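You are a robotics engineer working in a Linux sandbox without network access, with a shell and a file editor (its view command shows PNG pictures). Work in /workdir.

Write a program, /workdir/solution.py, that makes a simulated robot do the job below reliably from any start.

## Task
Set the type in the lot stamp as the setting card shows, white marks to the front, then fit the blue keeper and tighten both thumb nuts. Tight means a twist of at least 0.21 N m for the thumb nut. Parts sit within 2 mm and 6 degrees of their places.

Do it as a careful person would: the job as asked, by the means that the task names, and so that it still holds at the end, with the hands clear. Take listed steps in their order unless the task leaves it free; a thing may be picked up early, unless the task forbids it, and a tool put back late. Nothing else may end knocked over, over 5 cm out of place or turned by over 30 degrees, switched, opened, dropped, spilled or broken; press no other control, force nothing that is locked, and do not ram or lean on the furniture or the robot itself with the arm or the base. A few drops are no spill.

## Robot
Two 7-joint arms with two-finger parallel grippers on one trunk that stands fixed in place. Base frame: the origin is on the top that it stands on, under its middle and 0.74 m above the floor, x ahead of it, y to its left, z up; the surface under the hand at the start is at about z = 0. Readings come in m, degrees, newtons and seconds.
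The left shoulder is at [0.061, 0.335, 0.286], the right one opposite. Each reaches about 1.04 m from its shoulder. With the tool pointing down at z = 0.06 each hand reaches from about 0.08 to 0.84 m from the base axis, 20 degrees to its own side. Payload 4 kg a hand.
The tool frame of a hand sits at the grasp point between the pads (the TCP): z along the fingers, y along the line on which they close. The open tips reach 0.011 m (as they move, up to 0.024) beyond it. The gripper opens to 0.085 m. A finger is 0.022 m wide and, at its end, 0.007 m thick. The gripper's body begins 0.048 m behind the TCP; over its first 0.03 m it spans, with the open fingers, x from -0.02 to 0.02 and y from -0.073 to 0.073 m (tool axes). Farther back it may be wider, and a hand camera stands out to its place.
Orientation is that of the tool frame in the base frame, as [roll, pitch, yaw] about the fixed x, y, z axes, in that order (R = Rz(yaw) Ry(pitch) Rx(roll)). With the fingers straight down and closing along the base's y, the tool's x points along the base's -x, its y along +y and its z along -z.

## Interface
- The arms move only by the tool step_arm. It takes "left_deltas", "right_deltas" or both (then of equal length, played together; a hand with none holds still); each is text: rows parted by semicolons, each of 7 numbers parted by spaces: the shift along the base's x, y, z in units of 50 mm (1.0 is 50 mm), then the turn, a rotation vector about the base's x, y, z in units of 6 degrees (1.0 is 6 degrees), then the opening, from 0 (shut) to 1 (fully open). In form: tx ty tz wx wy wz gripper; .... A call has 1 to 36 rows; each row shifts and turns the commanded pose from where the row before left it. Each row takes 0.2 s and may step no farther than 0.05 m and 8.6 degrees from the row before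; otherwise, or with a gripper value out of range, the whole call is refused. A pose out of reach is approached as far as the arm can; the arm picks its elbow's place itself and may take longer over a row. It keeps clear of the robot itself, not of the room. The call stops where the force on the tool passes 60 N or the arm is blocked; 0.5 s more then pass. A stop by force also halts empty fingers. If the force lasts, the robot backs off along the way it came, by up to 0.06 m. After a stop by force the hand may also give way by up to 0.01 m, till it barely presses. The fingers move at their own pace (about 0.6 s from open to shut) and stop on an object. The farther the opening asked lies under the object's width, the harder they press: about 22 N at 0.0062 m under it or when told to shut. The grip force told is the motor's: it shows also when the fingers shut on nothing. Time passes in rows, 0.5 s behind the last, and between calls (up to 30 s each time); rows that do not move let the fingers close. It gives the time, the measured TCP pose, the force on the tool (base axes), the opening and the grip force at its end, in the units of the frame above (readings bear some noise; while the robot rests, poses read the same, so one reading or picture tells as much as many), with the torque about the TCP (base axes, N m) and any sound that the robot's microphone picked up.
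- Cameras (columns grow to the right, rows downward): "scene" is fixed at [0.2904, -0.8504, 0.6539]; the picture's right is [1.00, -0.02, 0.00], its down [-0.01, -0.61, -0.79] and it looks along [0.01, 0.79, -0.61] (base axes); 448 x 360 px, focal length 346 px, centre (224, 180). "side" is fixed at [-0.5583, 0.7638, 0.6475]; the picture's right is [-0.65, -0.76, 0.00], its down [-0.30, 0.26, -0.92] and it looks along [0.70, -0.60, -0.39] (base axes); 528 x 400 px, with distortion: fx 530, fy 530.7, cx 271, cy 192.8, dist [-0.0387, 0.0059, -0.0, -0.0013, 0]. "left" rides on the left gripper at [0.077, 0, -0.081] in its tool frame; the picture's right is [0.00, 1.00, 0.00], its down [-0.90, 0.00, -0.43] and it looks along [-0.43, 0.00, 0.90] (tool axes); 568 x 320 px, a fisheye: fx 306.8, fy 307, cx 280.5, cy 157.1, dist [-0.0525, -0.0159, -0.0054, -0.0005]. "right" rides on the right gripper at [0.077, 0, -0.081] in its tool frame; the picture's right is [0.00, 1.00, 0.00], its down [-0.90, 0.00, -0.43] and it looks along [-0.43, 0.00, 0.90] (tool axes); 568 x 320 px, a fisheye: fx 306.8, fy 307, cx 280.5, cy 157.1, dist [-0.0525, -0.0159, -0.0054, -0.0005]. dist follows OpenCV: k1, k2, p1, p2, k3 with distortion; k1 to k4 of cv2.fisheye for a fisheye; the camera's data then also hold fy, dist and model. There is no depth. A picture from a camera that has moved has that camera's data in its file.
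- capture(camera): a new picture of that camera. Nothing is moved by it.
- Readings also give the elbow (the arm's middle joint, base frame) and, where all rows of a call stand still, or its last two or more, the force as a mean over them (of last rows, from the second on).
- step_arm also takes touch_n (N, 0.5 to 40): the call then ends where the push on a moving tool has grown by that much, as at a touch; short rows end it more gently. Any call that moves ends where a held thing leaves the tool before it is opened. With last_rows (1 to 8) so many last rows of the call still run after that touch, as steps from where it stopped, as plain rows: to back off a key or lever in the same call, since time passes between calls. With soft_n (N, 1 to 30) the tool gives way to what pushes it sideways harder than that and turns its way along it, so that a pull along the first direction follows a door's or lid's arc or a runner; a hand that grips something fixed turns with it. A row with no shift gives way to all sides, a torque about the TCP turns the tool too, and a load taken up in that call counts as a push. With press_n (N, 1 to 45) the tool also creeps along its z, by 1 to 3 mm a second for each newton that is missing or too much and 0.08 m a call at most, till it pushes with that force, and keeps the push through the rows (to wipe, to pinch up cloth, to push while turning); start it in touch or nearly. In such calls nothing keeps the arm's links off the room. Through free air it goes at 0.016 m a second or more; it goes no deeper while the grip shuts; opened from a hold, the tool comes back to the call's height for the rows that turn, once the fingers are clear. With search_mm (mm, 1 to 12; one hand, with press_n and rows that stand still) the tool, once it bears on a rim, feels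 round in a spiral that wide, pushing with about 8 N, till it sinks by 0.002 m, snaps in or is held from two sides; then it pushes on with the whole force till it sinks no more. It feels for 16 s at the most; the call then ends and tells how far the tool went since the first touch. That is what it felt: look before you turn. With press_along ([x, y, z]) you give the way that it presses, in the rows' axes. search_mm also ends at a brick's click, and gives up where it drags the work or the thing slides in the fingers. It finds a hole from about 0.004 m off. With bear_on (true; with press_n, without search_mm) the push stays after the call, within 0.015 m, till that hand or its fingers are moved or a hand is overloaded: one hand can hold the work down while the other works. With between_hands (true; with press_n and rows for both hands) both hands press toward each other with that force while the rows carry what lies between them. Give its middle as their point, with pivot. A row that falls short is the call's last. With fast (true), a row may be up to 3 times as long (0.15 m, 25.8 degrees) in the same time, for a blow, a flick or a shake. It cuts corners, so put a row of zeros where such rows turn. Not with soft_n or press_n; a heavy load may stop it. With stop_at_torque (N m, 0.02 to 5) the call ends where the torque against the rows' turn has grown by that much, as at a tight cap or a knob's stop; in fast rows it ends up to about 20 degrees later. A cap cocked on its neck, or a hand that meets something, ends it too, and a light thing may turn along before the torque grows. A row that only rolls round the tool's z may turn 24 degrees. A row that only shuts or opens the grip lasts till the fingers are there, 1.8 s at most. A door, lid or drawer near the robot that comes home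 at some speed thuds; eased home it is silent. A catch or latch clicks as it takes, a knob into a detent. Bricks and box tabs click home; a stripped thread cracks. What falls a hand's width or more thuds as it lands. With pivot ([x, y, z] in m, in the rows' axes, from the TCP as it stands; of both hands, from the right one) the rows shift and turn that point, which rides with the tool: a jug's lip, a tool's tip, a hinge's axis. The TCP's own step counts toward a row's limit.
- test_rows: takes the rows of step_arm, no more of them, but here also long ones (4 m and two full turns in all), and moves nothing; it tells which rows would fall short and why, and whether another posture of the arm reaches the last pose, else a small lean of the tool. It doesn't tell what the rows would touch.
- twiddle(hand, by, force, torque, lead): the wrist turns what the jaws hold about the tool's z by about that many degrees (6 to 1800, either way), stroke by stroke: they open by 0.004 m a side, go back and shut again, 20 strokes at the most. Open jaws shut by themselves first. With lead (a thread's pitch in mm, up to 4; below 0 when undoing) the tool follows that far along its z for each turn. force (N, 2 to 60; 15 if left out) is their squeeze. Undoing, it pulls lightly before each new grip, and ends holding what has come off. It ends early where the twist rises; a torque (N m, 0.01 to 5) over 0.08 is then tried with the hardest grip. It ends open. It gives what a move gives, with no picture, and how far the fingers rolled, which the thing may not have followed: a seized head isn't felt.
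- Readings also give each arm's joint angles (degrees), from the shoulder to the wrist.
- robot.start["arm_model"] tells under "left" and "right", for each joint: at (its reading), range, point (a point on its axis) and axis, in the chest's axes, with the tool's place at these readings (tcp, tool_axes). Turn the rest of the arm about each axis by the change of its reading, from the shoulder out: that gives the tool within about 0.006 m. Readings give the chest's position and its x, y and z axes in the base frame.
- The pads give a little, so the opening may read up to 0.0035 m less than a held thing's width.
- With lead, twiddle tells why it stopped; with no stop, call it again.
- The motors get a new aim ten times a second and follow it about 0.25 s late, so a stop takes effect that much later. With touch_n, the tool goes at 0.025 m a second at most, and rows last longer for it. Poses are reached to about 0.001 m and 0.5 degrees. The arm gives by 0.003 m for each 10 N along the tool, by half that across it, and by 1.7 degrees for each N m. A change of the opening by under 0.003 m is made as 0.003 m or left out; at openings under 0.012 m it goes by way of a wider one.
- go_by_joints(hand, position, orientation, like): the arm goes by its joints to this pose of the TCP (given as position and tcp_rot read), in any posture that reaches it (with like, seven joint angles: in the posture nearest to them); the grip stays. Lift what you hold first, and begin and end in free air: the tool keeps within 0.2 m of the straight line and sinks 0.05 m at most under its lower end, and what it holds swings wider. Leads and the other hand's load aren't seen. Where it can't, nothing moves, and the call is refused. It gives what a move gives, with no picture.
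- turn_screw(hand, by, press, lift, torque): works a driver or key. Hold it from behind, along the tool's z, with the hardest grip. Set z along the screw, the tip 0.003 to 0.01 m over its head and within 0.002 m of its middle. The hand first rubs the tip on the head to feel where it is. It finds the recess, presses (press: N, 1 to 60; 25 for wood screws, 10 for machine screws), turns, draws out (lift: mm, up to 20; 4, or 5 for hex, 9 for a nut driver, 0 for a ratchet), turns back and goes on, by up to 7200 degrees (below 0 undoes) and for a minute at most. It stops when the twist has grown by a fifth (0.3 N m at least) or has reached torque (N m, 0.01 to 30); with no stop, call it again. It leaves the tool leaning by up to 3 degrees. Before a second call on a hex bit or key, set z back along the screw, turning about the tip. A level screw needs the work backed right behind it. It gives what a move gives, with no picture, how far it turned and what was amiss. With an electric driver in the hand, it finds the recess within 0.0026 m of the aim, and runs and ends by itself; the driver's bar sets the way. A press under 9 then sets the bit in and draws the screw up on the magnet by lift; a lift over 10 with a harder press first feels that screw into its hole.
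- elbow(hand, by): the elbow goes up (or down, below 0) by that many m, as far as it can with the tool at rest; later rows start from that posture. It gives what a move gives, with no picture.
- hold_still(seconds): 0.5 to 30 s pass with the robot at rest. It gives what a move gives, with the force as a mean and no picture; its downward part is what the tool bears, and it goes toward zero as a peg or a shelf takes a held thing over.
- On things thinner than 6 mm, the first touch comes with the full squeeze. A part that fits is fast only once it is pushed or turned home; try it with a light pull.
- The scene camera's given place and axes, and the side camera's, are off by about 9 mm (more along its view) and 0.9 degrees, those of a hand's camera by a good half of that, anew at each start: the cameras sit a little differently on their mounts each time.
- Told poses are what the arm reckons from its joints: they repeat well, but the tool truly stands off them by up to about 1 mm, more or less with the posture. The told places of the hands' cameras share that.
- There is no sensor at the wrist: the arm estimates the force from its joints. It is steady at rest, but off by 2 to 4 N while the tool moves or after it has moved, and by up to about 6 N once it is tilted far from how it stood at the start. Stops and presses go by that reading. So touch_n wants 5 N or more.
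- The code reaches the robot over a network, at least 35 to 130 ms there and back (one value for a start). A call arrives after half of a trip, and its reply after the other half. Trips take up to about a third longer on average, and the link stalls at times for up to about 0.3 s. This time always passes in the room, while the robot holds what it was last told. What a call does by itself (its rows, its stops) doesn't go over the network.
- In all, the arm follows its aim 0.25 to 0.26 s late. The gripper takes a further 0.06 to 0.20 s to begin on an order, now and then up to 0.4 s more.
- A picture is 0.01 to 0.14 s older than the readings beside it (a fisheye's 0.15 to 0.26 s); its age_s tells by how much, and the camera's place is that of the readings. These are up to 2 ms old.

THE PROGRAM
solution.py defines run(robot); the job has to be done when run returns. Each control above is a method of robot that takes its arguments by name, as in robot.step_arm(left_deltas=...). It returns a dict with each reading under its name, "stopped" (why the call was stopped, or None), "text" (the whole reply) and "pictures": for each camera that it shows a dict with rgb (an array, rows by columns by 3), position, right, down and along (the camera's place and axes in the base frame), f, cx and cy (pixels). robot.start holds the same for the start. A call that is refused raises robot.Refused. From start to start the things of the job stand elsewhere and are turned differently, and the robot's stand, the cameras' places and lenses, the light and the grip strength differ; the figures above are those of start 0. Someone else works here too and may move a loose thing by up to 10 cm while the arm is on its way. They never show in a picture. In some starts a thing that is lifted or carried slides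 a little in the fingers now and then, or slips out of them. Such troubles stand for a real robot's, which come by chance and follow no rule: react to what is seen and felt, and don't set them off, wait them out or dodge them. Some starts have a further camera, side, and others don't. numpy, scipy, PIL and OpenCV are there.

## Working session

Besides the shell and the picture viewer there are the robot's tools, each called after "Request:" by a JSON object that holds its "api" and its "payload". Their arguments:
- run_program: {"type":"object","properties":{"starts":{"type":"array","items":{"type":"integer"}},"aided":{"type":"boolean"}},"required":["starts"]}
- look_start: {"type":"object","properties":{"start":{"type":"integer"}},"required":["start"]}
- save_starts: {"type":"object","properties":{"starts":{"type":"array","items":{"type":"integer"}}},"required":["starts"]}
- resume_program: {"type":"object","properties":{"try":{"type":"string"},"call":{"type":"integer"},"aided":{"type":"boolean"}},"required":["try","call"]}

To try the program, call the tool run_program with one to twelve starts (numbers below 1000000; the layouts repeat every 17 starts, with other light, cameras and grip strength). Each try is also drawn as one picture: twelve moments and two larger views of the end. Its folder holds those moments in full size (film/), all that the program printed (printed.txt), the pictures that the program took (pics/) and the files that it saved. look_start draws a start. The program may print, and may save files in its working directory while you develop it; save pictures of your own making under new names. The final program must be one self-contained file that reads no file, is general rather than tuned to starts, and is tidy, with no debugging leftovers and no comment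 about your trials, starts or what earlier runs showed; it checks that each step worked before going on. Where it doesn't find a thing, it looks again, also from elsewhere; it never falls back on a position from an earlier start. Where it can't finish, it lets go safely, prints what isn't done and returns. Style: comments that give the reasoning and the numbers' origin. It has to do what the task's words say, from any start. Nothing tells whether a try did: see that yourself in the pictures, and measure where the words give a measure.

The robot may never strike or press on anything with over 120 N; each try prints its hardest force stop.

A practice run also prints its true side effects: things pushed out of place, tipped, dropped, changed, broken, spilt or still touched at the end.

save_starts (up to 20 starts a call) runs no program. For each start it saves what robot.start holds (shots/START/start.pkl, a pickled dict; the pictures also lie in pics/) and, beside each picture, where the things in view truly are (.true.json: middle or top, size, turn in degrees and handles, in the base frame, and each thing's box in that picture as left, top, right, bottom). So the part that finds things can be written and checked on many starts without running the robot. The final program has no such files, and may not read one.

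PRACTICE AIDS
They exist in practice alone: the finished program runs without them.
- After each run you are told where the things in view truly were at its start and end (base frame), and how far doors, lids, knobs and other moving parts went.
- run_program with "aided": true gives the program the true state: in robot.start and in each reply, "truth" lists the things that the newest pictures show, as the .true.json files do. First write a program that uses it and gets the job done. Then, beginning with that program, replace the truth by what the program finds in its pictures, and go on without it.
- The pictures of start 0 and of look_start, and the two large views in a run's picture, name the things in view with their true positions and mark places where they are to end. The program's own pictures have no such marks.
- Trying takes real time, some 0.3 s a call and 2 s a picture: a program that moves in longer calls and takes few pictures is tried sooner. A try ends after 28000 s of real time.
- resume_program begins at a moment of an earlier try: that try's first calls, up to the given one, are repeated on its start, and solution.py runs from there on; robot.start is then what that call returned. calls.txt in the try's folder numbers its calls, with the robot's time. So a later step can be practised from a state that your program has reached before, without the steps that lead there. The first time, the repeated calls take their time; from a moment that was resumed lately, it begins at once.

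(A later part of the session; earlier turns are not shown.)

```bash
cd /workdir && sed -n 30,90p src/20_vision.py; cat src/30_arm.py src/40_room.py
```

```text
        red, green, blue = cv2.split(np.log(cv2.GaussianBlur(self.rgb, (0, 0), 0.8) + 4))
        tint = red - green + 1j * (blue - green)
        # The mat is the bright one of the green things; the wall behind it is a dark green.
        mat = (tint.real < -0.12) & (tint.imag < -0.02) & (self.clear > 0)
        mat = mat & (green > np.percentile(green[mat], 80) - 0.5) if mat.any() else self.clear > 0
        self.tint = tint - np.median(tint.real[mat]) - 1j * np.median(tint.imag[mat])
        self.light = green - np.median(green[mat])

    @property
    def camera(self):
        return self.told @ self.arm.mount_error

    @property
    def eye(self):
        return self.camera[:3, 3]

    def project(self, points, camera=None):
        """Pixels of points in the base frame, by OpenCV's fisheye model."""
        local = carry(inverse(self.camera if camera is None else camera), points)
        radius = np.hypot(local[..., 0], local[..., 1]) + 1e-12
        # Beyond 80 degrees the model's polynomial would fold back into the picture.
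        angle = np.minimum(np.arctan2(radius, local[..., 2]), 1.4)
        scale = angle * np.polyval(self.warp, angle ** 2) / radius
        return self.centre + self.focal * local[..., :2] * scale[..., None]

    def rays(self, pixels):
        """Unit directions in the base frame of pixels."""
        offset = (np.asarray(pixels, float) - self.centre) / self.focal
        radius = norm(offset, axis=-1) + 1e-12
        angle = radius
        for _ in range(8):
            angle = np.minimum(radius / np.polyval(self.warp, angle ** 2), 1.4)
        local = np.concatenate([offset * (np.sin(angle) / radius)[..., None],
                                np.cos(angle)[..., None]], -1)
        return local @ self.camera[:3, :3].T

    def on_level(self, pixels, z):
        """Where the pixels' rays meet the level plane at height z."""
        rays = self.rays(pixels)
        return self.eye + rays * ((z - self.eye[2]) / np.minimum(rays[..., 2], -1e-3))[..., None]

    def clear_pixels(self):
        """1 where the picture shows the room: not the fingers, the rim or the dark corners."""
        rows, columns = self.rgb.shape[:2]
        mask = np.zeros((rows, columns), np.float32)
        cv2.circle(mask, (round(self.centre[0]), round(self.centre[1])), 290, 1, -1)
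        mask[:3], mask[-3:], mask[:, :3], mask[:, -3:] = 0, 0, 0, 0
        grow = self.arm.mount_doubt
        for low, high in finger_boxes(self.opening):
            corners = Shape([(np.array(low) - grow, np.array(high) + grow)]).corners
            pixels = self.project(carry(self.tool, corners)).round().astype(np.int32)
            cv2.fillConvexPoly(mask, cv2.convexHull(pixels), 0)
        return mask

    def shows(self, colour):
        """For each pixel, from -1 if it is not of that colour to 1 if it is; 0 if hidden."""
        ratio = self.tint / colour
        # Brass and wood lie 40 degrees of hue apart; paper, steel and type all count as grey.
        share = np.clip(1.2 * ratio.real, 0, 1) * (
            np.abs(np.angle(ratio)) < np.radians(30 if colour == GREY else 20))
        return ((2 * share - 1) * self.clear).astype(np.float32)


# --------------------------------------------------------------------------
# One arm: kinematics, routes and moves
# --------------------------------------------------------------------------

JOINT_MARGIN = 4.0      # degrees that a planned way keeps from every joint's end
LOW, HIGH = 0.125, 0.36  # TCP heights: a held part clears the studs; the hand clears the card
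CROSSING_GAP = 0.015    # what the hand and its load keep from everything while crossing


def pointing_down(position, like):
    """The tool at position, fingers straight down and closing the same way as in like."""
    yaw = np.degrees(np.arctan2(like[1, 1], like[0, 1])) + 90
    return flat(*position[:2], yaw, position[2]) @ DOWN


class Arm:
    def __init__(self, room, name):
        self.room, self.robot, self.name = room, room.robot, name
        start = self.robot.start
        model = start["arm_model"][name]
        chest = pose(start["chest position"], np.array(start["chest axes"]).T)
        self.zero = np.radians(model["at"])
        self.limits = np.radians(model["range"])
        # Near a straight wrist, joints 5 and 7 flip round and end at their stops.
        self.limits[5, 0] = np.radians(8)
        self.pivots = carry(chest, model["point"])
        self.axes = np.array(model["axis"]) @ chest[:3, :3].T
        self.axes /= norm(self.axes, axis=1, keepdims=True)
        self.rest_tool = chest @ pose(model["tcp"], np.array(model["tool_axes"]).T)
        self.foot = self.pivots[0] * (1, 1, 0)

        self.mount = inverse(self.tool) @ camera_pose(start["pictures"][name])
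        self.mount_error = np.eye(4)
        self.mount_doubt = 0.008    # how far the fingers may be from their place in a picture
        self.aim = self.tool        # the commanded pose
        self.fixes = 1              # how many readings that is a mean of
        self.grip = FULL_OPENING    # the opening last asked for
        self.load = None            # what it holds: a Thing, with its frame in the tool's

    def reading(self, what):
        return self.room.readings[f"{self.name}_{what}"]

    @property
    def tool(self):
        angles = Rotation.from_euler("xyz", self.reading("tcp_rot"), degrees=True)
        return pose(self.reading("position"), angles.as_matrix())

    @property
    def joints(self):
        return np.radians(self.reading("joint angles"))

    @property
    def opening(self):
        return self.reading("grip_width")

    # ---- kinematics

    def forward(self, joints):
        """The tool's pose, the Jacobian and the joints' places."""
        frame, pivots, axes = np.eye(4), [], []
        for pivot, axis, angle in zip(self.pivots, self.axes, joints - self.zero):
            pivots.append(frame[:3, :3] @ pivot + frame[:3, 3])
            axes.append(frame[:3, :3] @ axis)
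            rotation = rotation_of(axis * angle)
            frame = frame @ pose(pivot - rotation @ pivot, rotation)
        tool, pivots, axes = frame @ self.rest_tool, np.array(pivots), np.array(axes)
        return tool, np.vstack([np.cross(axes, tool[:3, 3] - pivots).T, axes.T]), pivots

    def follow(self, joints, path):
        """Joint angles along a path. The arm's controller takes the least joint motion for
        each step, and so does this; None if it loses the path."""
        trace, start = [], self.forward(joints)[0]
        for end in path:
            for goal in between(start, end, 0.05, 15):
                for _ in range(6):
                    tool, jacobian, _ = self.forward(joints)
                    error = np.concatenate(difference(tool, goal))
                    if norm(error) < 0.001:
                        break
                    joints = joints + jacobian.T @ np.linalg.solve(
                        jacobian @ jacobian.T + 1e-4 * np.eye(6), error)
                else:
                    return None
                trace.append(joints)
            start = end
        return np.array(trace)

    def margin(self, trace):
        """The least room, in degrees, that any joint has along a trace."""
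        if trace is None:
            return -np.inf
        links = np.array([self.forward(joints)[2][2:6] for joints in trace[::-3]])
        # 0.06 m: the links' radius and a little.
        if min((wall.distance(links).min() for wall in self.room.walls), default=1) < 0.06:
            return -np.inf
        # The elbow's stretched end leaves the arm stiff and slow, so it counts half.
        low, high = trace - self.limits[:, 0], self.limits[:, 1] - trace
        low[:, 3] /= 2
        return np.degrees(min(low.min(), high.min()))

    def posture(self, path):
        """Joint angles for a path's first pose from which the arm can follow the rest,
        elbow up if that will do; None if there are none."""
        wrist = carry(path[0], (0, 0, -0.31))
        shoulder = self.pivots[1]
        # The wrist's centre is 0.31 m behind the TCP; the links are 0.42 and 0.31 m long.
        for goal in path:
            if not 0.24 < norm(carry(goal, (0, 0, -0.31)) - shoulder) < 0.735:
                return None
        bearing = np.arctan2(*(wrist - shoulder)[1::-1])
        best, best_margin = None, JOINT_MARGIN
        for swivel in (0, -35, 35, -70, 70):
            seed = np.radians([0, 30, swivel, 90, 0, 60, 0.0])
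            place = self.forward(seed)[2][5] - shoulder
            seed[0] = (bearing - np.arctan2(place[1], place[0])) * self.axes[0, 2]
            # Roll the hand first, so that the other joints need not help with that.
            tool = self.forward(seed)[0]
            seed[6] = difference(tool, path[0])[1] @ self.forward(seed)[1][3:, 6]
            trace = self.follow(seed, path[:1])
            if trace is None:
                continue
            joints = (trace[-1] + np.pi) % (2 * np.pi) - np.pi
            margin = self.margin(self.follow(joints, path))
            if margin > best_margin:
                best, best_margin = joints, margin
            if best_margin > 10:
                break
        return best

    # ---- routes

    def clearance(self, poses, opening=None, ignore=(), loaded=True):
        """The least distance between the hand, at these poses, and the room's things."""
        points = hand_points(round(self.opening if opening is None else opening, 3))
        if self.load is not None and loaded:
            shape = self.load.shape
            points = np.vstack([points, carry(self.load.frame, shape.points[::3])])
        return self.room.clearance(np.array([carry(p, points) for p in poses]), ignore)

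    def crossings(self, start, end):
        """Ways from one raised pose to another: turning either way round, on an arc about the
        arm's foot (which keeps the reach even) or straight, tilted or held upright."""
        closing = [np.degrees(np.arctan2(p[1, 1], p[0, 1])) for p in (start, end)]
        short = (closing[1] - closing[0] + 180) % 360 - 180
        upright = [pointing_down(p[:3, 3], p) for p in (start, end)]
        for (first, last), arc, yaw in itertools.product(
                ((start, end), upright), (True, False), (short, short - np.copysign(360, short))):
            move, spin = difference(first, pose(last[:3, 3], turn(Z, -yaw)[:3, :3] @ last[:3, :3]))
            a, b = (complex(*(p[:2, 3] - self.foot[:2])) for p in (first, last))
            count = int(max(norm(move) / 0.04, abs(yaw) / 20, np.degrees(norm(spin)) / 15)) + 1
            way = [first]
            for share in np.arange(1, count + 1) / count:
                step = advance(first, move * share, spin * share)
                step[:3, :3] = turn(Z, yaw * share)[:3, :3] @ step[:3, :3]
                if arc:
                    spot = (abs(a) + (abs(b) - abs(a)) * share) * np.exp(
                        1j * (np.angle(a) + np.angle(b / a) * share))
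                    step[:2, 3] = self.foot[:2] + (spot.real, spot.imag)
                way.append(step)
            yield [start, *way, end]

    def route(self, target, onward):
        """A way up, across and down to target, from which the onward poses can follow."""
        here, tested = self.tool, 0
        for height in (LOW, 0.16, 0.22, HIGH):
            up, over = (at_height(p, max(height, p[2, 3])) for p in (here, target))
            # Next to the trunk the way's ends are themselves closer than the usual gap.
            gap = np.clip(self.clearance([up, over]) - 0.002, 0.003, CROSSING_GAP)
            for way in self.crossings(up, over):
                if self.clearance(way) < gap:
                    continue
                trace = self.follow(self.joints, way + [target, *onward])
                # The first steps only leave the place where the arm already is.
                if trace is None or self.margin(trace[min(3, len(trace) - 1):]) < JOINT_MARGIN:
                    continue
                if self.passes(way + [target, *onward]):
                    return way + [target]
                tested += 1
                if tested == 5:
                    return None
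        return None

    def passes(self, path):
        """Whether the robot itself finds the whole path in reach and clear of its own parts."""
        ends = path[:1] + path[1:-6][::len(path) // 26 + 1] + path[1:][-6:]
        return "fall short" not in self.robot.test_rows(**self.text(self.steps(ends)))["text"]

    def travel(self, target, onward=()):
        """Go to target over the things on the bench, by way of a new posture if need be."""
        self.claim(target[:3, 3])
        way = self.route(target, onward)
        if way is None and self.lift_elbow():
            way = self.route(target, onward)
        if way is None:
            self.change_posture(target, onward)
            way = self.route(target, onward)
        if way is None:
            raise Trouble(f"the {self.name} arm finds no way to {target[:3, 3].round(3)}")
        self.go(way, stride=0.025 if self.load else 0.045)

    def claim(self, *spots):
        """Have the other arm leave room for this one to go to these spots."""
        self.room.worker = self
        for other in self.room.arms:
            if other is not self:
                other.make_way(self, [self.tool[:3, 3], *spots])

    def lift_elbow(self):
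        """The elbow drifts sideways from move to move; tells whether it had to be set up."""
        raised, swivel = np.degrees(self.joints[1:3])
        # With the upper arm near upright there is no telling which way is up for the elbow.
        if raised < 20 or not 25 < abs(swivel) < 120:
            return False
        self.call("elbow", by=0.3)
        return True

    def change_posture(self, target, onward):
        """Take up the posture that suits target, high over the middle of the bench, where
        the wide swing of a move by joints meets nothing."""
        joints = self.posture([target, *onward])
        if joints is None:
            raise Trouble(f"{target[:3, 3].round(3)} is out of the {self.name} arm's reach")
        way = carry(self.room.chase.frame, (0, -0.12, 0)) - self.foot
        hub = self.foot + 0.42 * way / norm(way) + HIGH * Z
        self.claim(hub, target[:3, 3])
        goal = pointing_down(hub, target)
        trace = self.follow(joints, next(self.crossings(at_height(target, LOW), goal)))
        if trace is None:
            raise Trouble(f"the {self.name} arm has no posture for {target[:3, 3].round(3)}")
        for change in (0, 45, -45, 90, -90, 180):
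            way = self.route(pointing_down(hub, turn(Z, change) @ self.tool), ())
            if way is not None:
                self.go(way, stride=0.03)
                break
        else:
            self.go([at_height(self.tool, HIGH)], strict=False)
        like = np.clip(trace[-1], self.limits[:, 0] + 0.1, self.limits[:, 1] - 0.1)
        try:
            self.call("go_by_joints", position=hub.tolist(), like=np.degrees(like).tolist(),
                      orientation=Rotation.from_matrix(goal[:3, :3]).as_euler("xyz", True).tolist())
        except self.robot.Refused as refusal:
            raise Trouble(f"the {self.name} arm cannot change its posture: {refusal}") from None

    def make_way(self, worker, spots):
        """Swing aside, high up, if the other arm needs room to reach these spots."""
        spots = [*spots, *carry(self.room.chase.frame, [(x, 0, 0) for x in STUDS])]
        lane = np.vstack([np.linspace(worker.foot, spot, 12) for spot in spots])[:, :2]

        def gap(place):
            # Each hand reaches out up to 0.11 m with its camera; 0.34 m leaves plenty.
            return min(norm(lane - place[:2], axis=1).min(), 0.34)

        here = self.tool
        if gap(here[:3, 3]) > 0.28 and here[2, 3] > LOW:
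            return
        bearing = np.degrees(np.arctan2(*(here[:3, 3] - self.foot)[1::-1]))
        # At 0.4 m the upper arm stays off the upright, where joints 1 and 3 trade places.
        places = [(carry(flat(*self.foot[:2], angle), (radius, 0, HIGH)), angle - bearing, radius)
                  for angle in range(-120, 121, 15) for radius in (0.4, 0.28)]
        places.sort(key=lambda place: (-gap(place[0]), -place[2], abs(place[1])))
        for place, swing, _ in places:
            if gap(place) < gap(here[:3, 3]) + 0.03 and here[2, 3] > HIGH - 0.05:
                return
            for change in (swing, swing + 90, swing - 90):
                target = pointing_down(place, turn(Z, change) @ here)
                way = self.clearance([target]) > 0.03 and self.route(target, ())
                if way:
                    self.go(way, stride=0.045)
                    return

    # ---- moves

    def steps(self, poses):
        return [np.concatenate(difference(a, b)) for a, b in zip([self.aim, *poses], poses)]

    def text(self, steps):
        """Steps (shift, rotation vector) as the argument that step_arm takes."""
        rows = [[*step[:3] / 0.05, *np.degrees(step[3:]) / 6, self.grip / FULL_OPENING]
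                for step in steps]
        return {f"{self.name}_deltas": ";".join(" ".join(f"{v:.5f}" for v in r) for r in rows)}

    def call(self, control, **arguments):
        """One of the robot's own routines; where it leaves the commanded pose is not told."""
        reply = self.room.note(getattr(self.robot, control)(hand=self.name, **arguments))
        self.aim, self.fixes = self.tool, 1
        return reply

    def play(self, steps, **options):
        """Send steps; gives the reason if the robot stopped them.

        Rows count from the commanded pose, round which the joints stick and slip by 0.3 mm.
        So that pose is kept by dead reckoning and as a running mean over the readings."""
        for first in range(0, len(steps), 36):
            batch = steps[first:first + 36]
            stopped = self.room.note(self.robot.step_arm(**self.text(batch), **options))["stopped"]
            for step in batch:
                self.aim = advance(self.aim, step[:3], step[3:])
            move, spin = difference(self.aim, self.tool)
            if stopped or norm(move) > 0.0015 or norm(spin) > 0.02:
                self.fixes = 0
            if np.any(batch) or not self.fixes:
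                self.fixes = min(self.fixes + 1, 5)
                self.aim = advance(self.aim, move / self.fixes, spin / self.fixes)
            if stopped:
                return stopped
        return None

    def line(self, path, stride, swing=8):
        """Steps along straight lines through the poses of path."""
        return self.steps([step for start, end in zip([self.aim, *path], path)
                           for step in between(start, end, stride, swing)])

    def go(self, path, stride=0.02, strict=True):
        """Through the poses of path, in free air."""
        # A reading taken under load is off by the arm's give, and so is the move after it.
        for way in (path, path[-1:]):
            stopped = self.play(self.line(way, stride))
            move, spin = difference(self.tool, path[-1])
            if stopped or norm(move) < 0.002 and norm(spin) < 0.03:
                break
        if strict and (stopped or norm(move) > 0.004 or norm(spin) > 0.04):
            raise Trouble(f"the {self.name} arm did not arrive: {stopped or 'it fell short'}")

    def feel(self, path, force, stride=0.002):
        """Through the poses of path till the push has grown by force; tells whether it did.
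        The stop comes 0.25 s late, which at 2 mm a row adds another 8 N."""
        return self.play(self.line(path, stride, 2), touch_n=force) is not None

        self.grip = opening
        self.play([np.zeros(6)] * 3)

    def look(self):
        """A picture at rest: the fisheye's are up to 0.26 s old."""
        self.room.note(self.robot.hold_still(seconds=0.6))
        picture = self.robot.capture(camera=self.name)["pictures"][self.name]
        return View(picture, self, self.opening)


# --------------------------------------------------------------------------
# What is known of the bench
# --------------------------------------------------------------------------

class Room:
    def __init__(self, robot):
        self.robot, self.readings = robot, dict(robot.start)
        self.walls = []         # tall things that the arm's links must miss too
        self.things = []        # the parts on the bench
        self.chase = None
        self.fitted = {}        # the parts that are in the stamp, with their frames in its frame
        self.overview = []      # pictures from high up
        self.worker = None      # the arm that moved last
        self.arms = [Arm(self, "left"), Arm(self, "right")]
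        # The camera mast with its bracket, and the columns that the arms stand on.
        self.trunk = Thing(Shape(
            [block(0.10, 0.21, 0.045, 0.115)],
            [(0, 0, 0.052, 0, 0.1), (0, 0, 0.035, 0, 0.8)]
            + [(*arm.foot[:2], 0.052, 0, 0.29) for arm in self.arms]), np.eye(4))

    def note(self, reply):
        self.readings.update(reply)
        return reply

    def move_chase(self, frame):
        """The chase stands loose, and what is fitted goes with it."""
        self.chase.frame = frame
        for part, local in self.fitted.items():
            part.frame = frame @ local

    @property
    def obstacles(self):
        return [self.trunk, *self.walls, *self.things]

    def clearance(self, points, ignore=()):
        """The least distance of the points from the bench and what stands on it."""
        points = points.reshape(-1, 3)
        # The bench is level and flat, so a millimetre and a half over it is as good as five.
        lowest = points[:, 2].min()
        least = lowest + 0.0036 if lowest > 0.0014 else 0.0
        least = min(least, self.trunk.distance(points).min() - 0.012)
        for wall in self.walls:
            least = min(least, wall.distance(points).min() - 0.003)
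        low = points[points[:, 2] < STUD_TOP + 0.04]
        for thing in self.things:
            near = low[norm(low[:, :2] - thing.middle[:2], axis=1) < thing.shape.radius + 0.04]
            if len(near) and thing not in ignore:
                least = min(least, thing.distance(near).min())
        return least
```

```bash
cd /workdir && cat src/50_survey.py src/60_grasp.py src/70_job.py
```

```text
# --------------------------------------------------------------------------
# Looking round
# --------------------------------------------------------------------------

FRONT, LEFT, RIGHT, BACK = -90, 180, 0, 90      # sides of the chase, as yaws in its frame
# From 0.44 m a picture takes in about 1 m along the bench and 0.4 m across it. The first
# four of these points (chase's frame) cover the bench; the rest see behind things.
STATIONS = [(0, 0.12), (-0.25, -0.08), (0, -0.2), (0.3, -0.08),
            (0.35, 0.12), (-0.35, 0.12), (0.4, -0.25), (-0.4, -0.25)]
WALL = 0.33     # the bench's back wall is 0.36 m behind the chase's middle


def observe(room, point, distance, sides=(FRONT, RIGHT, LEFT, BACK), tilts=(20, 5), arms=None):
    """A picture of a point from that far off, with the camera on the first of these sides
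    of the hand that an arm can manage; None if none can."""
    for arm in arms or sorted(room.arms, key=lambda arm: arm is not room.worker):
        for side, tilt in itertools.product(sides, tilts):
            attitude = turn(Z, heading(room.chase.frame) + side) @ DOWN @ turn(Y, tilt)
            # Aim 6 degrees off the picture's middle, away from the fingers.
            camera = attitude @ arm.mount @ turn(X, 6)
            tool = shift(*(point - camera[:3, 3] - distance * camera[:3, 2])) @ attitude
            if (tool[2, 3] < LOW - 0.02 or arm.clearance([tool], FULL_OPENING) < CROSSING_GAP
                    or arm.posture([tool]) is None):
                continue
            try:
                arm.grip = FULL_OPENING
                arm.travel(tool)
            except Trouble:
                continue
            return arm.look()
    return None


def look_down(room, point, sides=(FRONT, RIGHT, LEFT, BACK)):
    view = observe(room, point * (1, 1, 0), 0.44, sides)
    room.overview += [view] if view else []


def search(room, what, finder, stations=STATIONS[4:] + STATIONS):
    """What finder makes of the overview; while that is nothing, add to the overview."""
    for index, station in enumerate([*stations, None]):
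        found = finder(room.overview) if room.overview else None
        if found:
            return found
        if station is not None:
            sides = (FRONT, RIGHT, LEFT, BACK) if index < 4 else (RIGHT, LEFT, BACK, FRONT)
            look_down(room, carry(room.chase.frame, (*station, 0)), sides)
    raise Trouble(f"cannot find {what}")


def find_chase(room):
    """Till the chase is found nothing is known of the room, so the hands look from over
    their own places: raised, then tilted and turned about the wrist."""
    for arm in room.arms:
        arm.go([at_height(arm.tool, max(HIGH, arm.tool[2, 3]))], stride=0.04, strict=False)
    views = {arm: [] for arm in room.arms}
    for step in (np.eye(4), turn(Y, 25), turn(Y, -25) @ turn(Z, 60), turn(Z, -120)):
        for arm in room.arms:
            arm.go([arm.tool @ shift(z=-0.31) @ step @ shift(z=0.31)], stride=0.04, strict=False)
            views[arm].append(arm.look())
            # The whole chase gives a contrast over 0.8, parts of the card up to 0.6.
            for contrast, frame in find_bars(views[arm], GREY, (0.280, 0.056), CHASE_TOP)[:1]:
                if contrast > 0.75:
                    # Its front is the side that faces the robot.
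                    frame = frame @ turn(Z, 180 * (frame[:3, 1] @ frame[:3, 3] < 0))
                    room.chase = Thing(CHASE, frame, "chase")
                    room.things.append(room.chase)
                    return
    raise Trouble("cannot find the chase")


def find_card(room):
    """By the strip of paper along its lower edge, which has the mat in front of it."""
    yaws = [heading(room.chase.frame) + change for change in range(-30, 31, 2)]

    def finder(views):
        bars = find_bars(views, GREY, (0.420, 0.024), 0.006, yaws, open_back=True)
        return [frame for contrast, frame in bars if contrast > 0.78]

    frame = search(room, "the setting card", finder)[0] @ shift(y=-0.012) @ CARD_STANCE
    frame, _ = fit(CARD, frame, room.overview, loose(0.01, 0.01, 0.01, 1, 1, 1), (6, 4, 2))
    return Thing(CARD, frame, "card")


def calibrate_camera(room, arm):
    """Views of the empty chase from three sides; tells whether they made sense."""
    views = [view for view in room.overview if view.arm is arm]
    point = carry(room.chase.frame, (0, 0, CHASE_TOP))
    for side, distances in ((LEFT, (0.26, 0.33)), (FRONT, (0.22, 0.30)), (RIGHT, (0.22, 0.30))):
        looks = (observe(room, point, distance, (side,), (0, 15), [arm]) for distance in distances)
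        views += itertools.islice(filter(None, looks), 1)
    if len(views) < 2:
        return False
    frame, support = calibrate(arm, room.chase.frame, views)
    if support < 0.6:
        arm.mount_error = np.eye(4)
        return False
    arm.mount_doubt = 0.0012
    room.move_chase(frame)
    return True


def read_card(room, card):
    """The sign for each pocket, from the card's row "from the front"; None for a spacer."""
    middle = carry(card.frame, (0, FRONT_ROW + 0.04, 0))
    for distance, tilts in ((0.30, (-15, 0)), (0.36, (0, 15)), (0.42, (-10, 15))):
        view = observe(room, middle, distance, (FRONT,), tilts)
        if view is None:
            continue
        frame, support = fit(CARD, card.frame, [view], loose(0.01, 0.01, 0.01, 2, 2, 2),
                             (8, 5, 3, 1.5))
        ends = [(x, FRONT_ROW + y, 0) for x in CELLS for y in (-0.018, 0.018)]
        if support > 0.7 and view.sees(carry(frame, ends)).all():
            card.frame = frame
            return [card_glyph(view, frame @ shift(x, FRONT_ROW)) for x in CELLS]
    raise Trouble("cannot read the setting card")


def find_holders(room):
    """Add the wooden holders that the overview shows and that are not yet known."""
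    holders = []
    for contrast, frame in find_bars(room.overview, WOOD, (0.206, 0.040), HOLDER_TOP):
        known = any(thing.shape is HOLDER and apart(thing.frame, frame) < 0.05
                    for thing in room.things)
        # A holder with its type gives over 0.65, a wooden bench's edge about 0.4.
        if contrast > 0.55 and not known:
            frame = frame @ turn(Z, 180 * (frame[:3, 0] @ room.chase.frame[:3, 0] < 0))
            frame, _ = fit(HOLDER, frame, room.overview, loose(0.005, 0.005, yaw=2), (4, 2, 1.5))
            holders.append(Thing(HOLDER, frame, "holder"))
    room.things += holders
    return holders


def type_in(room, holder):
    """The pieces that stand in a holder, each with the pictures that show it."""
    point = carry(holder.frame, (0, 0, 0.035))
    # A slanting view from the front shows the marks, a steep one the faces.
    looks = [observe(room, point, 0.19, (FRONT,), (-25, -12)),
             observe(room, point, 0.21, (FRONT, RIGHT, LEFT), (12, 0))]
    views = list(filter(None, looks)) or room.overview
    pieces = []
    for x in HOLDER_SEATS:
        frame = holder.frame @ shift(x, 0, HOLDER_FLOOR)
        core = carry(frame, [(a, b, 0.032) for a in (-0.003, 0.003) for b in (-0.003, 0.003)])
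        if np.mean([view.paint(core, view.shows(GREY)) for view in views]) > 0:
            frame, _ = fit(TYPE, frame, views, loose(0.002, 0.002, yaw=2), others=[holder])
            pieces.append(Thing(TYPE, frame))
    room.things += pieces
    return [(piece, views) for piece in pieces]


def find_type(room, glyphs):
    """The piece of type for each of the signs: the best pairing over all the pieces."""
    pieces = []

    def finder(_):
        for holder in find_holders(room):
            pieces.extend(type_in(room, holder))
        if len(pieces) < len(glyphs):
            return None
        scores = np.array([[[resemblance(glyph, piece.frame @ turn(Z, way), views)
                             for way in (0, 180)] for piece, views in pieces] for glyph in glyphs])
        signs, chosen = linear_sum_assignment(scores.max(2), maximize=True)
        if scores.max(2)[signs, chosen].min() < 0.5:
            return None
        for sign, index in zip(signs, chosen):
            piece = pieces[index][0]
            piece.glyph = glyphs[sign]
            piece.frame = piece.frame @ turn(Z, 180 * scores[sign, index].argmax())
        return [pieces[index][0] for index in chosen]

    return search(room, "all the type that the card asks for", finder)


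def find_keeper(room, stations=STATIONS[4:] + STATIONS):
    def finder(views):
        # Its slot shows the mat, so the whole keeper gives a contrast of only 0.67.
        for contrast, frame in find_bars(views, BLUE, (0.276, KEEPER_WIDTH), KEEPER_THICK)[:1]:
            frame, support = fit(KEEPER, frame, views, loose(0.005, 0.005, yaw=3), (4, 2, 1.5))
            if contrast > 0.5 and support > 0.5:
                return [frame]
        return None

    return search(room, "the keeper", finder, stations)[0]


def sightings(room, views, colour, known):
    """Places of small patches of a colour on the mat that none of the known things explains,
    the most closely seen first."""
    found = []
    for view in views:
        mask = view.shows(colour) > 0
        ground = view.on_level(np.column_stack([columns, rows]), 0)
        for thing in [room.trunk, *room.walls, *known]:
            hidden = thing.hides(view.eye, ground, 0.004)
            mask[rows[hidden], columns[hidden]] = False
        _, labels, stats, centres = cv2.connectedComponentsWithStats(mask.astype(np.uint8))
        for label, point in list(enumerate(view.on_level(centres, 0.012)))[1:]:
            distance = norm(point - view.eye)
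            # A part shows 3 to 10 square centimetres, less when partly hidden.
            if not 1e-4 < stats[label, 4] * (distance / view.focal[0]) ** 2 < 22e-4:
                continue
            patch = (labels == label).astype(np.uint8)
            ring = cv2.dilate(patch, np.ones((13, 13))) > cv2.dilate(patch, np.ones((5, 5)))
            if (np.abs(view.tint[ring]) < 0.07).mean() > 0.2:
                found.append((distance, point))
    return [point for _, point in sorted(found, key=lambda entry: entry[0])]


def study(room, shapes, point, colour):
    """The part at a point, from close pictures of two or more sides, and those pictures."""
    others = [thing for thing in room.obstacles if thing.distance(point) < 0.15]
    views, thing, support = [], None, 0
    for distance, side in itertools.product((0.22, 0.32), (RIGHT, FRONT, LEFT, BACK)):
        view = observe(room, point, distance, (side,), (0, 15, -15, 35))
        if view is None or not view.sees(point[None] + 0.004 * Z, others).all():
            continue
        views.append(view)
        if len(views) > 1:
            thing, support = recognise(shapes, point, 0, views, colour, others)
            # A part that leans on something takes a third view.
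            if len(views) == 4 or support > 0.7 and (lean(thing.frame) < 1 or len(views) == 3):
                break
    return (thing if support > 0.55 else None), views


def find_brass(room, spacers, nuts):
    """Add the brass parts that lie about, till there are so many spacers and nuts."""
    tried = []

    def finder(views):
        while True:
            brass = [thing for thing in room.things if thing.shape in (SPACER, NUT)]
            places = [point for point in sightings(room, views, BRASS, brass)
                      if all(norm(point - other) > 0.015 for other in tried)]
            kinds = [thing.shape for thing in brass]
            if kinds.count(SPACER) >= spacers and kinds.count(NUT) >= nuts:
                return brass
            if not places:
                return None
            tried.append(places[0])
            thing, _ = study(room, (SPACER, NUT), places[0], BRASS)
            if thing and all(norm(thing.middle - other.middle) > 0.01 for other in brass):
                room.things.append(thing)

    return search(room, "the spacers and the thumb nuts", finder)


def survey(room):
    """Find everything. Gives what goes into each pocket (None for a spacer) and the keeper."""
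    find_chase(room)
    chase = room.chase.frame
    wall = Thing(Shape([((-2, WALL, 0), (2, 1, 2))]), chase, "wall")
    # Till the card is found, keep above its 0.27 m wherever it may stand.
    room.walls = [wall, Thing(Shape([((-0.45, 0.08, 0), (0.45, WALL, 0.28))]), chase)]
    main = room.worker = min(room.arms, key=lambda arm: norm(arm.foot - carry(chase, 0.05 * X)))
    for station in STATIONS[:4]:
        look_down(room, carry(chase, (*station, 0)))
    card = find_card(room)
    room.walls = [wall, card]

    for arm in [main]:
        if not (calibrate_camera(room, arm) or calibrate_camera(room, arm)):
            raise Trouble(f"the {arm.name} camera's pictures do not fit the chase")
    glyphs = read_card(room, card)
    keeper = Thing(KEEPER, find_keeper(room), "keeper")
    room.things.append(keeper)
    pieces = iter(find_type(room, [glyph for glyph in glyphs if glyph is not None]))
    row = [None if glyph is None else next(pieces) for glyph in glyphs]
    find_brass(room, row.count(None), len(STUDS))
    return row, keeper


# --------------------------------------------------------------------------
# Ways to hold a part, and the choice between them
# --------------------------------------------------------------------------

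PAD_HALF = 0.011        # half a finger's width
SLACK = 0.009           # how much wider than the part the jaws come down
TIP_GAP = 0.0016        # between fingertips and bench: the tool is within 1 mm of its reading
CHANGE_OF_HANDS = 1.5   # what it costs to call in the other arm; 10 degrees of lean cost 1


Grasp = collections.namedtuple("Grasp", "tool width")    # the tool's pose in the part's frame


def grasp_at(x, z, tilt, width, side=0.0):
    """The grasp with the fingertips' middle at (x, 0, z) of the part's frame, turned by side
    about the part's z. A positive tilt, about the closing line, raises the camera."""
    tips = turn(Z, side) @ shift(x, 0, z) @ DOWN @ turn(Y, tilt)
    return Grasp(tips @ shift(z=-tip_reach(width)), width)


def kept_above(grasp, frame, level):
    """The grasp, drawn back till the fingertips' corners are above level with the part there."""
    tool = frame @ grasp.tool
    corners = [(x, y, tip_reach(grasp.width)) for x in (-PAD_HALF, PAD_HALF)
               for y in (-grasp.width / 2 - 0.012, grasp.width / 2 + 0.012)]
    short = max(level - carry(tool, corners)[:, 2].min(), 0)
    return Grasp(inverse(frame) @ drawn_back(tool, short), grasp.width)


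def setting_grasps(shape):
    """Grasps with which a part can be put in its final place."""
    if shape is NUT:
        # By its upper half: with the nut home, the turning fingers pass 3 mm over the type.
        return [grasp_at(0, 0.008, 0, NUT_WIDTH)]
    if shape is KEEPER:
        return [kept_above(grasp_at(0, 0, tilt, KEEPER_WIDTH), np.eye(4), TIP_GAP)
                for tilt in (0, -10, -20)]
    # Across the row, the camera over the pockets still empty. The fingers end 2.4 mm above
    # the chase and 2 mm short of the neighbour's shank, whose face is 10 mm from the middle.
    grasps = []
    for tilt in (0, -8, 8, -16, 16):
        x = PAD_HALF * (np.cos(np.radians(tilt)) + np.tan(np.radians(max(tilt, 0)))) - 0.008
        grasps.append(kept_above(grasp_at(x, 0, tilt, SHANK[1]), np.eye(4), 0.015))
    return grasps


def moving_grasps(part):
    """Grasps with which a part can be taken from where it is and stood upright on the bench."""
    if part.shape is NUT:
        grasps = [grasp_at(0, 0.003, tilt, NUT_WIDTH, side)
                  for side in range(0, 360, 30) for tilt in (0, -15, 15, -30, 30, 45)]
    elif part.shape is KEEPER:
        grasps = [grasp_at(x, 0, tilt, KEEPER_WIDTH, side) for side in (0, 180)
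                  for x in (0, -0.025, 0.025) for tilt in (0, -10, 10, -20, 20)]
    else:
        # The tips reach 4 mm past a point on the shank's axis. The camera would touch the
        # bench at a tilt of 40 degrees one way, the wrist at 70 degrees the other way.
        grasps = [grasp_at(0.004 * np.sin(np.radians(tilt)),
                           height - 0.004 * np.cos(np.radians(tilt)),
                           tilt, SHANK[side % 180 == 0], side)
                  for side in (0, 90, 180, 270) for height in (0.017, 0.023)
                  for tilt in (0, -15, 15, -30, 30, 45, 60)]
    return [kept_above(kept_above(grasp, np.eye(4), TIP_GAP), part.frame, TIP_GAP)
            for grasp in grasps if slant(part.frame @ grasp.tool) < 66]


def likenesses(shape):
    """The turns that leave a part looking the same."""
    if shape is TYPE:
        return [np.eye(4)]
    return [turn(Z, angle) for angle in range(0, 360, 30 if shape is NUT else 180)]


def slant(tool):
    return 180 - lean(tool)


def drawn_back(tool, height):
    """The tool raised by height, within the plane of its pads."""
    up = Z - tool[2, 1] * tool[:3, 1]
    return pose(up * height / up[2]) @ tool


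def overhead(tool):
    return drawn_back(tool, max(LOW - tool[2, 3], 0.04))


class Move:
    """One arm takes a part with a grasp and puts it down at goal."""

    def __init__(self, arm, part, grasp, goal):
        self.arm, self.part, self.grasp, self.goal = arm, part, grasp, goal
        self.pick, self.place = part.frame @ grasp.tool, goal @ grasp.tool
        self.cost = ((slant(self.pick) + slant(self.place)) / 20
                     + CHANGE_OF_HANDS * (arm is not arm.room.worker))

    def room_at(self, tool):
        """What the open hand keeps from other things on its way down to a pose."""
        way = [drawn_back(tool, height) for height in (0, 0.01, 0.025, 0.045, 0.07)]
        return self.arm.clearance(way, self.grasp.width + SLACK, [self.part], loaded=False)

    def in_reach(self, tool):
        return self.arm.posture([overhead(tool), tool]) is not None


def direct_moves(room, part, goal):
    """Moves that take a part straight to its goal, the easiest first."""
    if lean(part.frame) > 10:
        return
    yield from workable([Move(arm, part, Grasp(same @ tool, width), goal @ inverse(same))
                         for arm in room.arms for tool, width in setting_grasps(part.shape)
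                         for same in likenesses(part.shape)])


def workable(moves):
    """Those of the moves that have room and are in reach; ample room goes before ease."""
    rooms, reaches = {}, {}

    def known(table, test, move, tool):
        key = (move.arm.name, move.grasp.width, tool.round(5).tobytes())
        if key not in table:
            table[key] = test(move, tool)
        return table[key]

    for move in moves:
        gap = known(rooms, Move.room_at, move, move.pick)
        move.cost += np.inf if gap < 0.001 else 2 * max(0, 1 - gap / 0.005)
    for move in sorted((m for m in moves if m.cost < np.inf), key=lambda m: m.cost):
        if (known(reaches, Move.in_reach, move, move.pick)
                and known(rooms, Move.room_at, move, move.place) > 0.001
                and known(reaches, Move.in_reach, move, move.place)):
            yield move


def free_spots(room, part):
    """Upright poses on the bench in front of the chase, with room for the hand all round."""
    spots = []
    for x, y in itertools.product(np.arange(-0.2, 0.21, 0.04), np.arange(-0.24, -0.07, 0.02)):
        spot = at_height(room.chase.frame @ shift(x, y), 0)
        points = carry(spot, part.shape.corners) * (1, 1, 0) + 0.004 * Z
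        gap = min(thing.distance(points).min() for thing in room.obstacles if thing is not part)
        reach = [norm(spot[:3, 3] - arm.foot) for arm in room.arms]
        # With the tool upright an arm works best from 0.3 to 0.6 m off its foot.
        awkward = sum(max(0.3 - r, r - 0.6, 0) for r in reach)
        if gap > 0.015:
            spots.append((20 * max(0.045 - gap, 0) + 3 * awkward + apart(spot, part.frame), spot))
    return [spot for _, spot in sorted(spots, key=lambda entry: entry[0])]


def detours(room, part):
    """Moves that stand a part upright on a free spot, for a better grasp from there."""
    sides = (0, 180) if part.shape is KEEPER else (0, 90, 180, 270)
    for spot in free_spots(room, part)[:3]:
        yield from workable([Move(arm, part, grasp, spot @ turn(Z, side)) for side in sides
                             for grasp in moving_grasps(part) for arm in room.arms])


# --------------------------------------------------------------------------
# Taking and setting parts
# --------------------------------------------------------------------------

TOUCH = 6.0     # N; the force reading drifts by up to 4 N on the move


def nearby(room, point, but=None):
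    return [thing for thing in room.obstacles if thing is not but and thing.distance(point) < 0.15]


def confirm(room, part, view, reaches):
    """Fit a resting part anew, in a view from close by."""
    frame, support = fit(part.shape, part.frame, [view], loose(0.003, 0.003, 0, yaw=4),
                         reaches, nearby(room, part.middle, part), pose(part.middle))
    if support < 0.45:
        raise Trouble(f"the {part.name} is not in its place")
    part.frame = frame
    return support


def take(move):
    arm, part, (hold, width) = move.arm, move.part, move.grasp
    room, pads = arm.room, [(x, 0, tip_reach(width)) for x in (-PAD_HALF, PAD_HALF)]
    arm.grip = width + SLACK
    arm.travel(overhead(move.pick), [move.pick])
    confirm(room, part, arm.look(), (6, 4, 2.5, 1.5))
    pick = part.frame @ hold
    top = carry(part.frame, part.shape.corners)[:, 2].max()
    height = top - carry(pick, pads)[:, 2].min() + 0.006
    arm.go([drawn_back(pick, height)])
    if arm.feel([pick], TOUCH, 0.003):
        raise Trouble(f"the fingers met something at the {part.name}")
    confirm(room, part, arm.look(), (3, 2, 1.5))
    held = inverse(arm.tool) @ part.frame
    arm.set_grip(0.0)
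    if not -0.004 < arm.opening - width < 0.0015:
        raise Trouble(f"the fingers did not close on the {part.name}")
    # The jaws centre the part and square it to themselves; the rest stays as it was.
    nominal = inverse(hold)
    offset, spin = difference(nominal, held)
    arm.load = Thing(part.shape, advance(nominal, offset * (1, 0, 1), spin * (0, 1, 0)), part.name)
    room.things.remove(part)
    arm.go([drawn_back(arm.aim, 0.015)], stride=0.004)
    arm.go([overhead(pick)], stride=0.015)


def sight(arm, seat, chase_too=True):
    """Measure the chase and the held part in one picture, which takes out the arm's own error."""
    room, view = arm.room, arm.look()
    held = Thing(arm.load.shape, view.tool @ arm.load.frame)
    support = 0
    if chase_too:
        chase, support = fit(CHASE, levelled(room.chase.frame), [view], loose(0.002, 0.002, 0, yaw=1),
                             (3, 2, 1.5), [held, *room.fitted])
        if support < 0.4:
            raise Trouble("the chase is not in its place")
        room.move_chase(chase)
    pivot = view.tool @ shift(z=tip_reach(arm.opening) - 0.005)
    frame, held_support = fit(held.shape, held.frame, [view],
                              loose(0.001, 0.0005, 0, 0, 0.5, 0.5), (3, 2, 1.5),
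                              [room.chase, *room.fitted], pivot)
    arm.load.frame = inverse(view.tool) @ frame
    return support, held_support


def insert(move, seat, entry):
    """Bring the held part down into its seat (chase's frame); it meets the rim at entry."""
    arm, part, room = move.arm, move.part, move.arm.room

    def target(level):
        return room.chase.frame @ at_height(seat, level) @ inverse(arm.load.frame)

    aside = pose(-0.06 * room.chase.frame[:3, 1] * (part.shape is KEEPER))
    arm.travel(aside @ overhead(move.place), [overhead(move.place), move.place])
    sight(arm, seat)
    for attempt in range(3):
        arm.go([overhead(target(entry))] * (attempt == 0) + [target(entry + 0.003)], stride=0.01)
        sight(arm, seat, part.shape is not KEEPER)
        arm.feel([target(entry + 0.002), target(seat[2, 3] - 0.005)], 10)
        level = (inverse(room.chase.frame) @ arm.tool @ arm.load.frame)[2, 3]
        sight(arm, seat, False)
        if level < seat[2, 3] + 0.002 or part.shape is NUT:
            return
    raise Trouble(f"the {part.name} does not go into its place")


def release(arm, part):
    room = arm.room
    part.frame = arm.tool @ arm.load.frame
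    arm.set_grip(arm.opening + SLACK + 0.002)
    arm.load = None
    room.things.append(part)
    arm.go([drawn_back(arm.aim, 0.03)], stride=0.008)
```

```bash
cd /workdir && cat dev/job0.py dev/job1.py dev/log.py dev/trace.py; cat lg2.py data.py
```

```text
_wrap('confirm',lambda r,room,p,*a:'%.2f %s'%(r,_c(p.frame)))
def _six(F): return '(%.2f %.2f %.2f|%.1f %.1f %.1f)'%(*(F[:3,3]*1000),*np.degrees(difference(np.eye(4),F)[1]))
_wrap('sight',lambda r,arm,seat,*a:'%.2f %.2f %s load %s F %s'%(*r,_six(inverse(_R[0].chase.frame@seat)@arm.tool@arm.load.frame),_six(DOWN@arm.load.frame),arm.reading('force')))
def _say(r): print('   ',[l for l in r['text'].split('\n') if not l.startswith(('left','chest','right_elbow'))])
def run(robot):
    room=Room(_Log(robot)); row,keeper=survey(room)
    main=room.worker; spacers=[t for t in room.things if t.shape is SPACER]; nuts=[t for t in room.things if t.shape is NUT]
    jobs=[(p or spacers.pop(),shift(x,0,POCKET_FLOOR),CHASE_TOP) for p,x in zip(row,POCKETS)]+[(keeper,shift(z=BOSS_TOP),STUD_TOP)]
    jobs+=[(n,shift(x,0,.054),STUD_TOP) for n,x in zip(nuts,STUDS)]
    for i,(part,seat,entry) in enumerate(jobs):
        move=next(m for m in direct_moves(room,part,room.chase.frame@seat) if m.arm is main)
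        seat=inverse(room.chase.frame)@move.goal
        print('==',i+1,round(slant(move.pick)))
        take(move); print(_t(),'width',main.opening)
        insert(move,seat,entry)
        if part.shape is NUT:
            for k in range(4):
                r=main.call('twiddle',by=1800,lead=1.0,torque=.3); _say(r); main.look()
        release(main,part); room.fitted[part]=seat; room.move_chase(room.chase.frame)
    main.go([overhead(main.tool)]); main.look()
_wrap('confirm',lambda r,room,p,*a:'%.2f %s'%(r,_c(p.frame)))
def _six(F): return '(%.2f %.2f %.2f|%.1f %.1f %.1f)'%(*(F[:3,3]*1000),*np.degrees(difference(np.eye(4),F)[1]))
_wrap('sight',lambda r,arm,seat,*a:'%.2f %.2f %s load %s F %s'%(*r,_six(inverse(_R[0].chase.frame@seat)@arm.tool@arm.load.frame),_six(DOWN@arm.load.frame),arm.reading('force')))
def _say(r): print('   ',[l for l in r['text'].split('\n') if not l.startswith(('left','chest','right_elbow'))])
def run(robot):
    room=Room(_Log(robot)); row,keeper=survey(room)
    main=room.worker; spacers=[t for t in room.things if t.shape is SPACER]; nuts=[t for t in room.things if t.shape is NUT]
    jobs=[(p or spacers.pop(),shift(x,0,POCKET_FLOOR),CHASE_TOP) for p,x in zip(row,POCKETS)]+[(keeper,shift(z=BOSS_TOP),STUD_TOP)]
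    jobs+=[(nuts[1],shift(-.122,0,.054),STUD_TOP)]
    for i,(part,seat,entry) in enumerate(jobs):
        move=next(m for m in direct_moves(room,part,room.chase.frame@seat) if m.arm is main)
        seat=inverse(room.chase.frame)@move.goal
        print('==',i+1,round(slant(move.pick)))
        take(move); print(_t(),'width',main.opening)
        arm=main
        def target(level): return room.chase.frame @ at_height(seat, level) @ inverse(arm.load.frame)
        def where(): return inverse(room.chase.frame@seat) @ arm.tool @ arm.load.frame
        if i>=12:
            arm.travel(overhead(move.place), [move.place]); sight(arm,seat,False); arm.go([target(.07)]); sight(arm,seat,False)
            arm.feel([target(.041)],10); sight(arm,seat,False)
            if part is keeper and where()[2,3]>.003:
                    R=.0015;k=np.arange(25); r=R*np.minimum(1,np.minimum(k/8,(24-k)/3)); ang=k*np.pi/4
                    P=np.column_stack([r*np.cos(ang),r*np.sin(ang),0*k,0*k,0*k,np.radians(.4)*r/.0015*np.sin(ang*.6)])
                    arm.play(list(np.diff(P,axis=0))+[np.zeros(6)]*4,press_n=8,press_along=[0,0,-1])
        else: insert(move,seat,entry)
        if part.shape is NUT:
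            for k in range(3):
                r=main.call('twiddle',by=1800,lead=1.25,torque=.3); _say(r); main.look()
        release(main,part); room.fitted[part]=seat; room.move_chase(room.chase.frame)
    main.go([overhead(main.tool)]); main.look()
REPLAY=('015_start2',389)


import pickle as _pickle
REPLAY=None
class _Log:
    def __init__(s, robot):
        s._r=robot; s.start=robot.start; s.Refused=robot.Refused; s.f=open('log.pkl','wb'); s.n=0; s.old=[]
        if REPLAY:
            f=open('/workdir/runs/%s/log.pkl'%REPLAY[0],'rb'); s.start=_pickle.load(f)[2]; n=0
            while n<REPLAY[1]:
                s.old.append(_pickle.load(f)); n+=not isinstance(s.old[-1][2],str)
        s.truth=s.start.get('truth')
        _pickle.dump(('start',{},s.start),s.f)
    def __getattr__(s,name):
        f=getattr(s._r,name)
        def call(**k):
            try:
                if s.old:
                    n,k,r=s.old.pop(0); assert n==name,('replay',s.n,n,name)
                    if isinstance(r,str): raise s.Refused(r)
                else: r=f(**k)
            except s.Refused as e:
                _pickle.dump((name,k,str(e)),s.f); print('   REFUSED',name,e); raise
            s.n+=1; s.truth=r.get('truth',s.truth)
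            _pickle.dump((name,k,r),s.f); s.f.flush(); return r
        return call

import time as _time
_R=[None]
def _t(): return '%6.1f #%d'%(_R[0].readings['time'],_R[0].robot.n)
def _c(F):
    F=inverse(_R[0].chase.frame)@F; return '(%.1f %.1f %.1f|%.1f %.1f)'%(*(F[:3,3]*1000),heading(F),lean(F))
def _nm(s): return [k for k,v in globals().items() if v is s and k.isupper()][0]
def _wrap(name,show):
    f=globals()[name]
    def g(*a,**k):
        try: r=f(*a,**k)
        except Trouble as e: print(_t(),name,'TROUBLE',e); raise
        s=show(r,*a,**k)
        if s is not None: print(_t(),name,s)
        return r
    globals()[name]=g
_wrap('find_chase',lambda r,room:(room.chase.frame[:2,3].round(3),round(heading(room.chase.frame))))
_wrap('calibrate',lambda r,arm,c,v:'%s n=%d sup %.2f %s'%(arm.name,len(v),r[1],(arm.mount_error[:3,3]*1000).round(1)))
_wrap('recognise',lambda r,sh,p,l,v,*a:'%s n=%d %.2f %s'%(_nm(r[0].shape),len(v),r[1],_c(r[0].frame)))
_wrap('look_down',lambda r,room,p,*a:carry(inverse(room.chase.frame),p).round(2))
_wrap('find_keeper',lambda r,*a:_c(r))
_lsa=linear_sum_assignment
def linear_sum_assignment(S,maximize):
    a,b=_lsa(S,maximize=maximize); tot=S[a,b].sum(); m=[]
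    for i,j in zip(a,b):
        S2=S.copy(); S2[i,j]=-9; x,y=_lsa(S2,maximize=True); m.append(tot-S2[x,y].sum())
    print(_t(),'scores',S[a,b].round(2),'margins',np.round(m,2)); return a,b
_Room=Room
def Room(robot):
    _R[0]=_Room(robot); return _R[0]
_cp=Arm.change_posture
def _cp2(s,*a): print(_t(),'change_posture',s.name,s.reading('joint angles')); return _cp(s,*a)
Arm.change_posture=_cp2
def _seat_name(p):
    x,y=carry(inverse(_R[0].chase.frame),p.frame[:3,3])[:2]
    try: return ('KPR??'[round((x-.216)/.042)] if x>0 else ('12345' if y<-.03 else '7CFGJ')[round((x+.384)/.042)])
    except IndexError: return '?'
_wrap('survey',lambda r,room:''.join('_' if p is None else _seat_name(p)+('' if p.frame[:3,0]@room.chase.frame[:3,0]>0 else '!') for p in r[0]))
import lg,sys,numpy as np
L=[x for x in lg.load('runs/'+sys.argv[1]) if not isinstance(x[2],str)]
for i,(n,k,r) in list(enumerate(L))[int(sys.argv[2]):int(sys.argv[3]) if len(sys.argv)>3 else None]:
    if n in('capture','test_rows','hold_still'): continue
    h='left' if ('left_deltas' in k or k.get('hand')=='left') else 'right'
    o={x:y for x,y in k.items() if not x.endswith('deltas') and x not in('hand','like','orientation')}
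    if n=='step_arm':
        R=np.array([x.split() for x in k[h+'_deltas'].split(';')],float); o['n']=len(R); o['d']=(R[:,:3].sum(0)*50).round(1).tolist()
    print(i,n[:7],o,r['time'],r[h+'_position'],r[h+'_tcp_rot'],r[h+'_force'],r[h+'_grip_width'],(r['stopped'] or '')[:90],[l for l in r['text'].split('\n') if not l.startswith(('left_','chest','right_','time','stop','right joints','left joints'))] or '')
import lg,lay,numpy as np,cv2
from sol import *
class R: 
    class Refused(Exception): pass
def views(d):
    L=lg.load(d); r=R(); r.start=L[0][2]; room=Room(r); out=[]; arms={a.name:a for a in room.arms}; T={}
    for i,(n,k,rep) in enumerate(L):
        if n=='tag':
            if k['tag']: out[-1].tag=k['tag']
            continue
        if isinstance(rep,str): continue
        if n=='capture':
            a=arms[k['camera']]; v=View(rep['pictures'][a.name],a,a.opening); v.tag='first'; v.truth=rep.get('truth'); v.call=i; out.append(v)
        elif n!='test_rows': room.note(rep)
    return room,out
def montage(ims,out,cols,sc=1,flip=True):
    ims=[cv2.resize(np.ascontiguousarray(np.clip(i,0,255).astype(np.uint8)[::(-1 if flip else 1),::(-1 if flip else 1)]),None,fx=sc,fy=sc,interpolation=cv2.INTER_CUBIC) for i in ims]
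    ims=[np.dstack([i]*3) if i.ndim==2 else i for i in ims]
    H=max(i.shape[0] for i in ims);W=max(i.shape[1] for i in ims); ims=[np.pad(i,((0,H-i.shape[0]),(0,W-i.shape[1]),(0,0))) for i in ims]
    while len(ims)%cols: ims.append(ims[0]*0)
    cv2.imwrite(out,np.vstack([np.hstack(ims[i:i+cols]) for i in range(0,len(ims),cols)])[...,::-1])
def draw(v,things,sc=3,col=(255,0,255),img=None):
    im=cv2.resize(v.rgb,None,fx=sc,fy=sc,interpolation=cv2.INTER_CUBIC) if img is None else img
    for t in things:
        P=carry(t.frame,t.shape.points); P=P[~t.hides(v.eye,P,-.0001)]
        for p in v.project(P): cv2.circle(im,tuple(int(x) for x in np.round((p+.5)*sc-.5)),1,col,-1)
    return im
def crop(v,im,P,half,sc=3):
    c=np.round((v.project(np.array(P,float))+.5)*sc).astype(int); h=half*sc; im=np.pad(im,((h,h),(h,h),(0,0))); c=np.clip(c,0,[568*sc,320*sc])
    return im[c[1]:c[1]+2*h,c[0]:c[0]+2*h]
def calibrated(n,run='010',show=False):
    room,V=views(f'runs/{run}_start{n}'); T=lay.truths(n); C=lay.chase_of(T)
    a=[v for v in V if v.tag=='cal'][0].arm; W=[v for v in V if v.arm is a and v.tag in('cal','survey')]
    F,sup=calibrate(a,C,W); a.mount_doubt=.002
    if show: print(n,a.name,len(W),'sup %.2f'%sup,'chase',(inverse(C)@F)[:3,3].round(4)*1000,round(heading(inverse(C)@F),2),'mount',(a.mount_error[:3,3]*1000).round(1),np.degrees(difference(np.eye(4),a.mount_error)[1]).round(2))
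    room.chase=Thing(CHASE,F); return room,V,T,F
```

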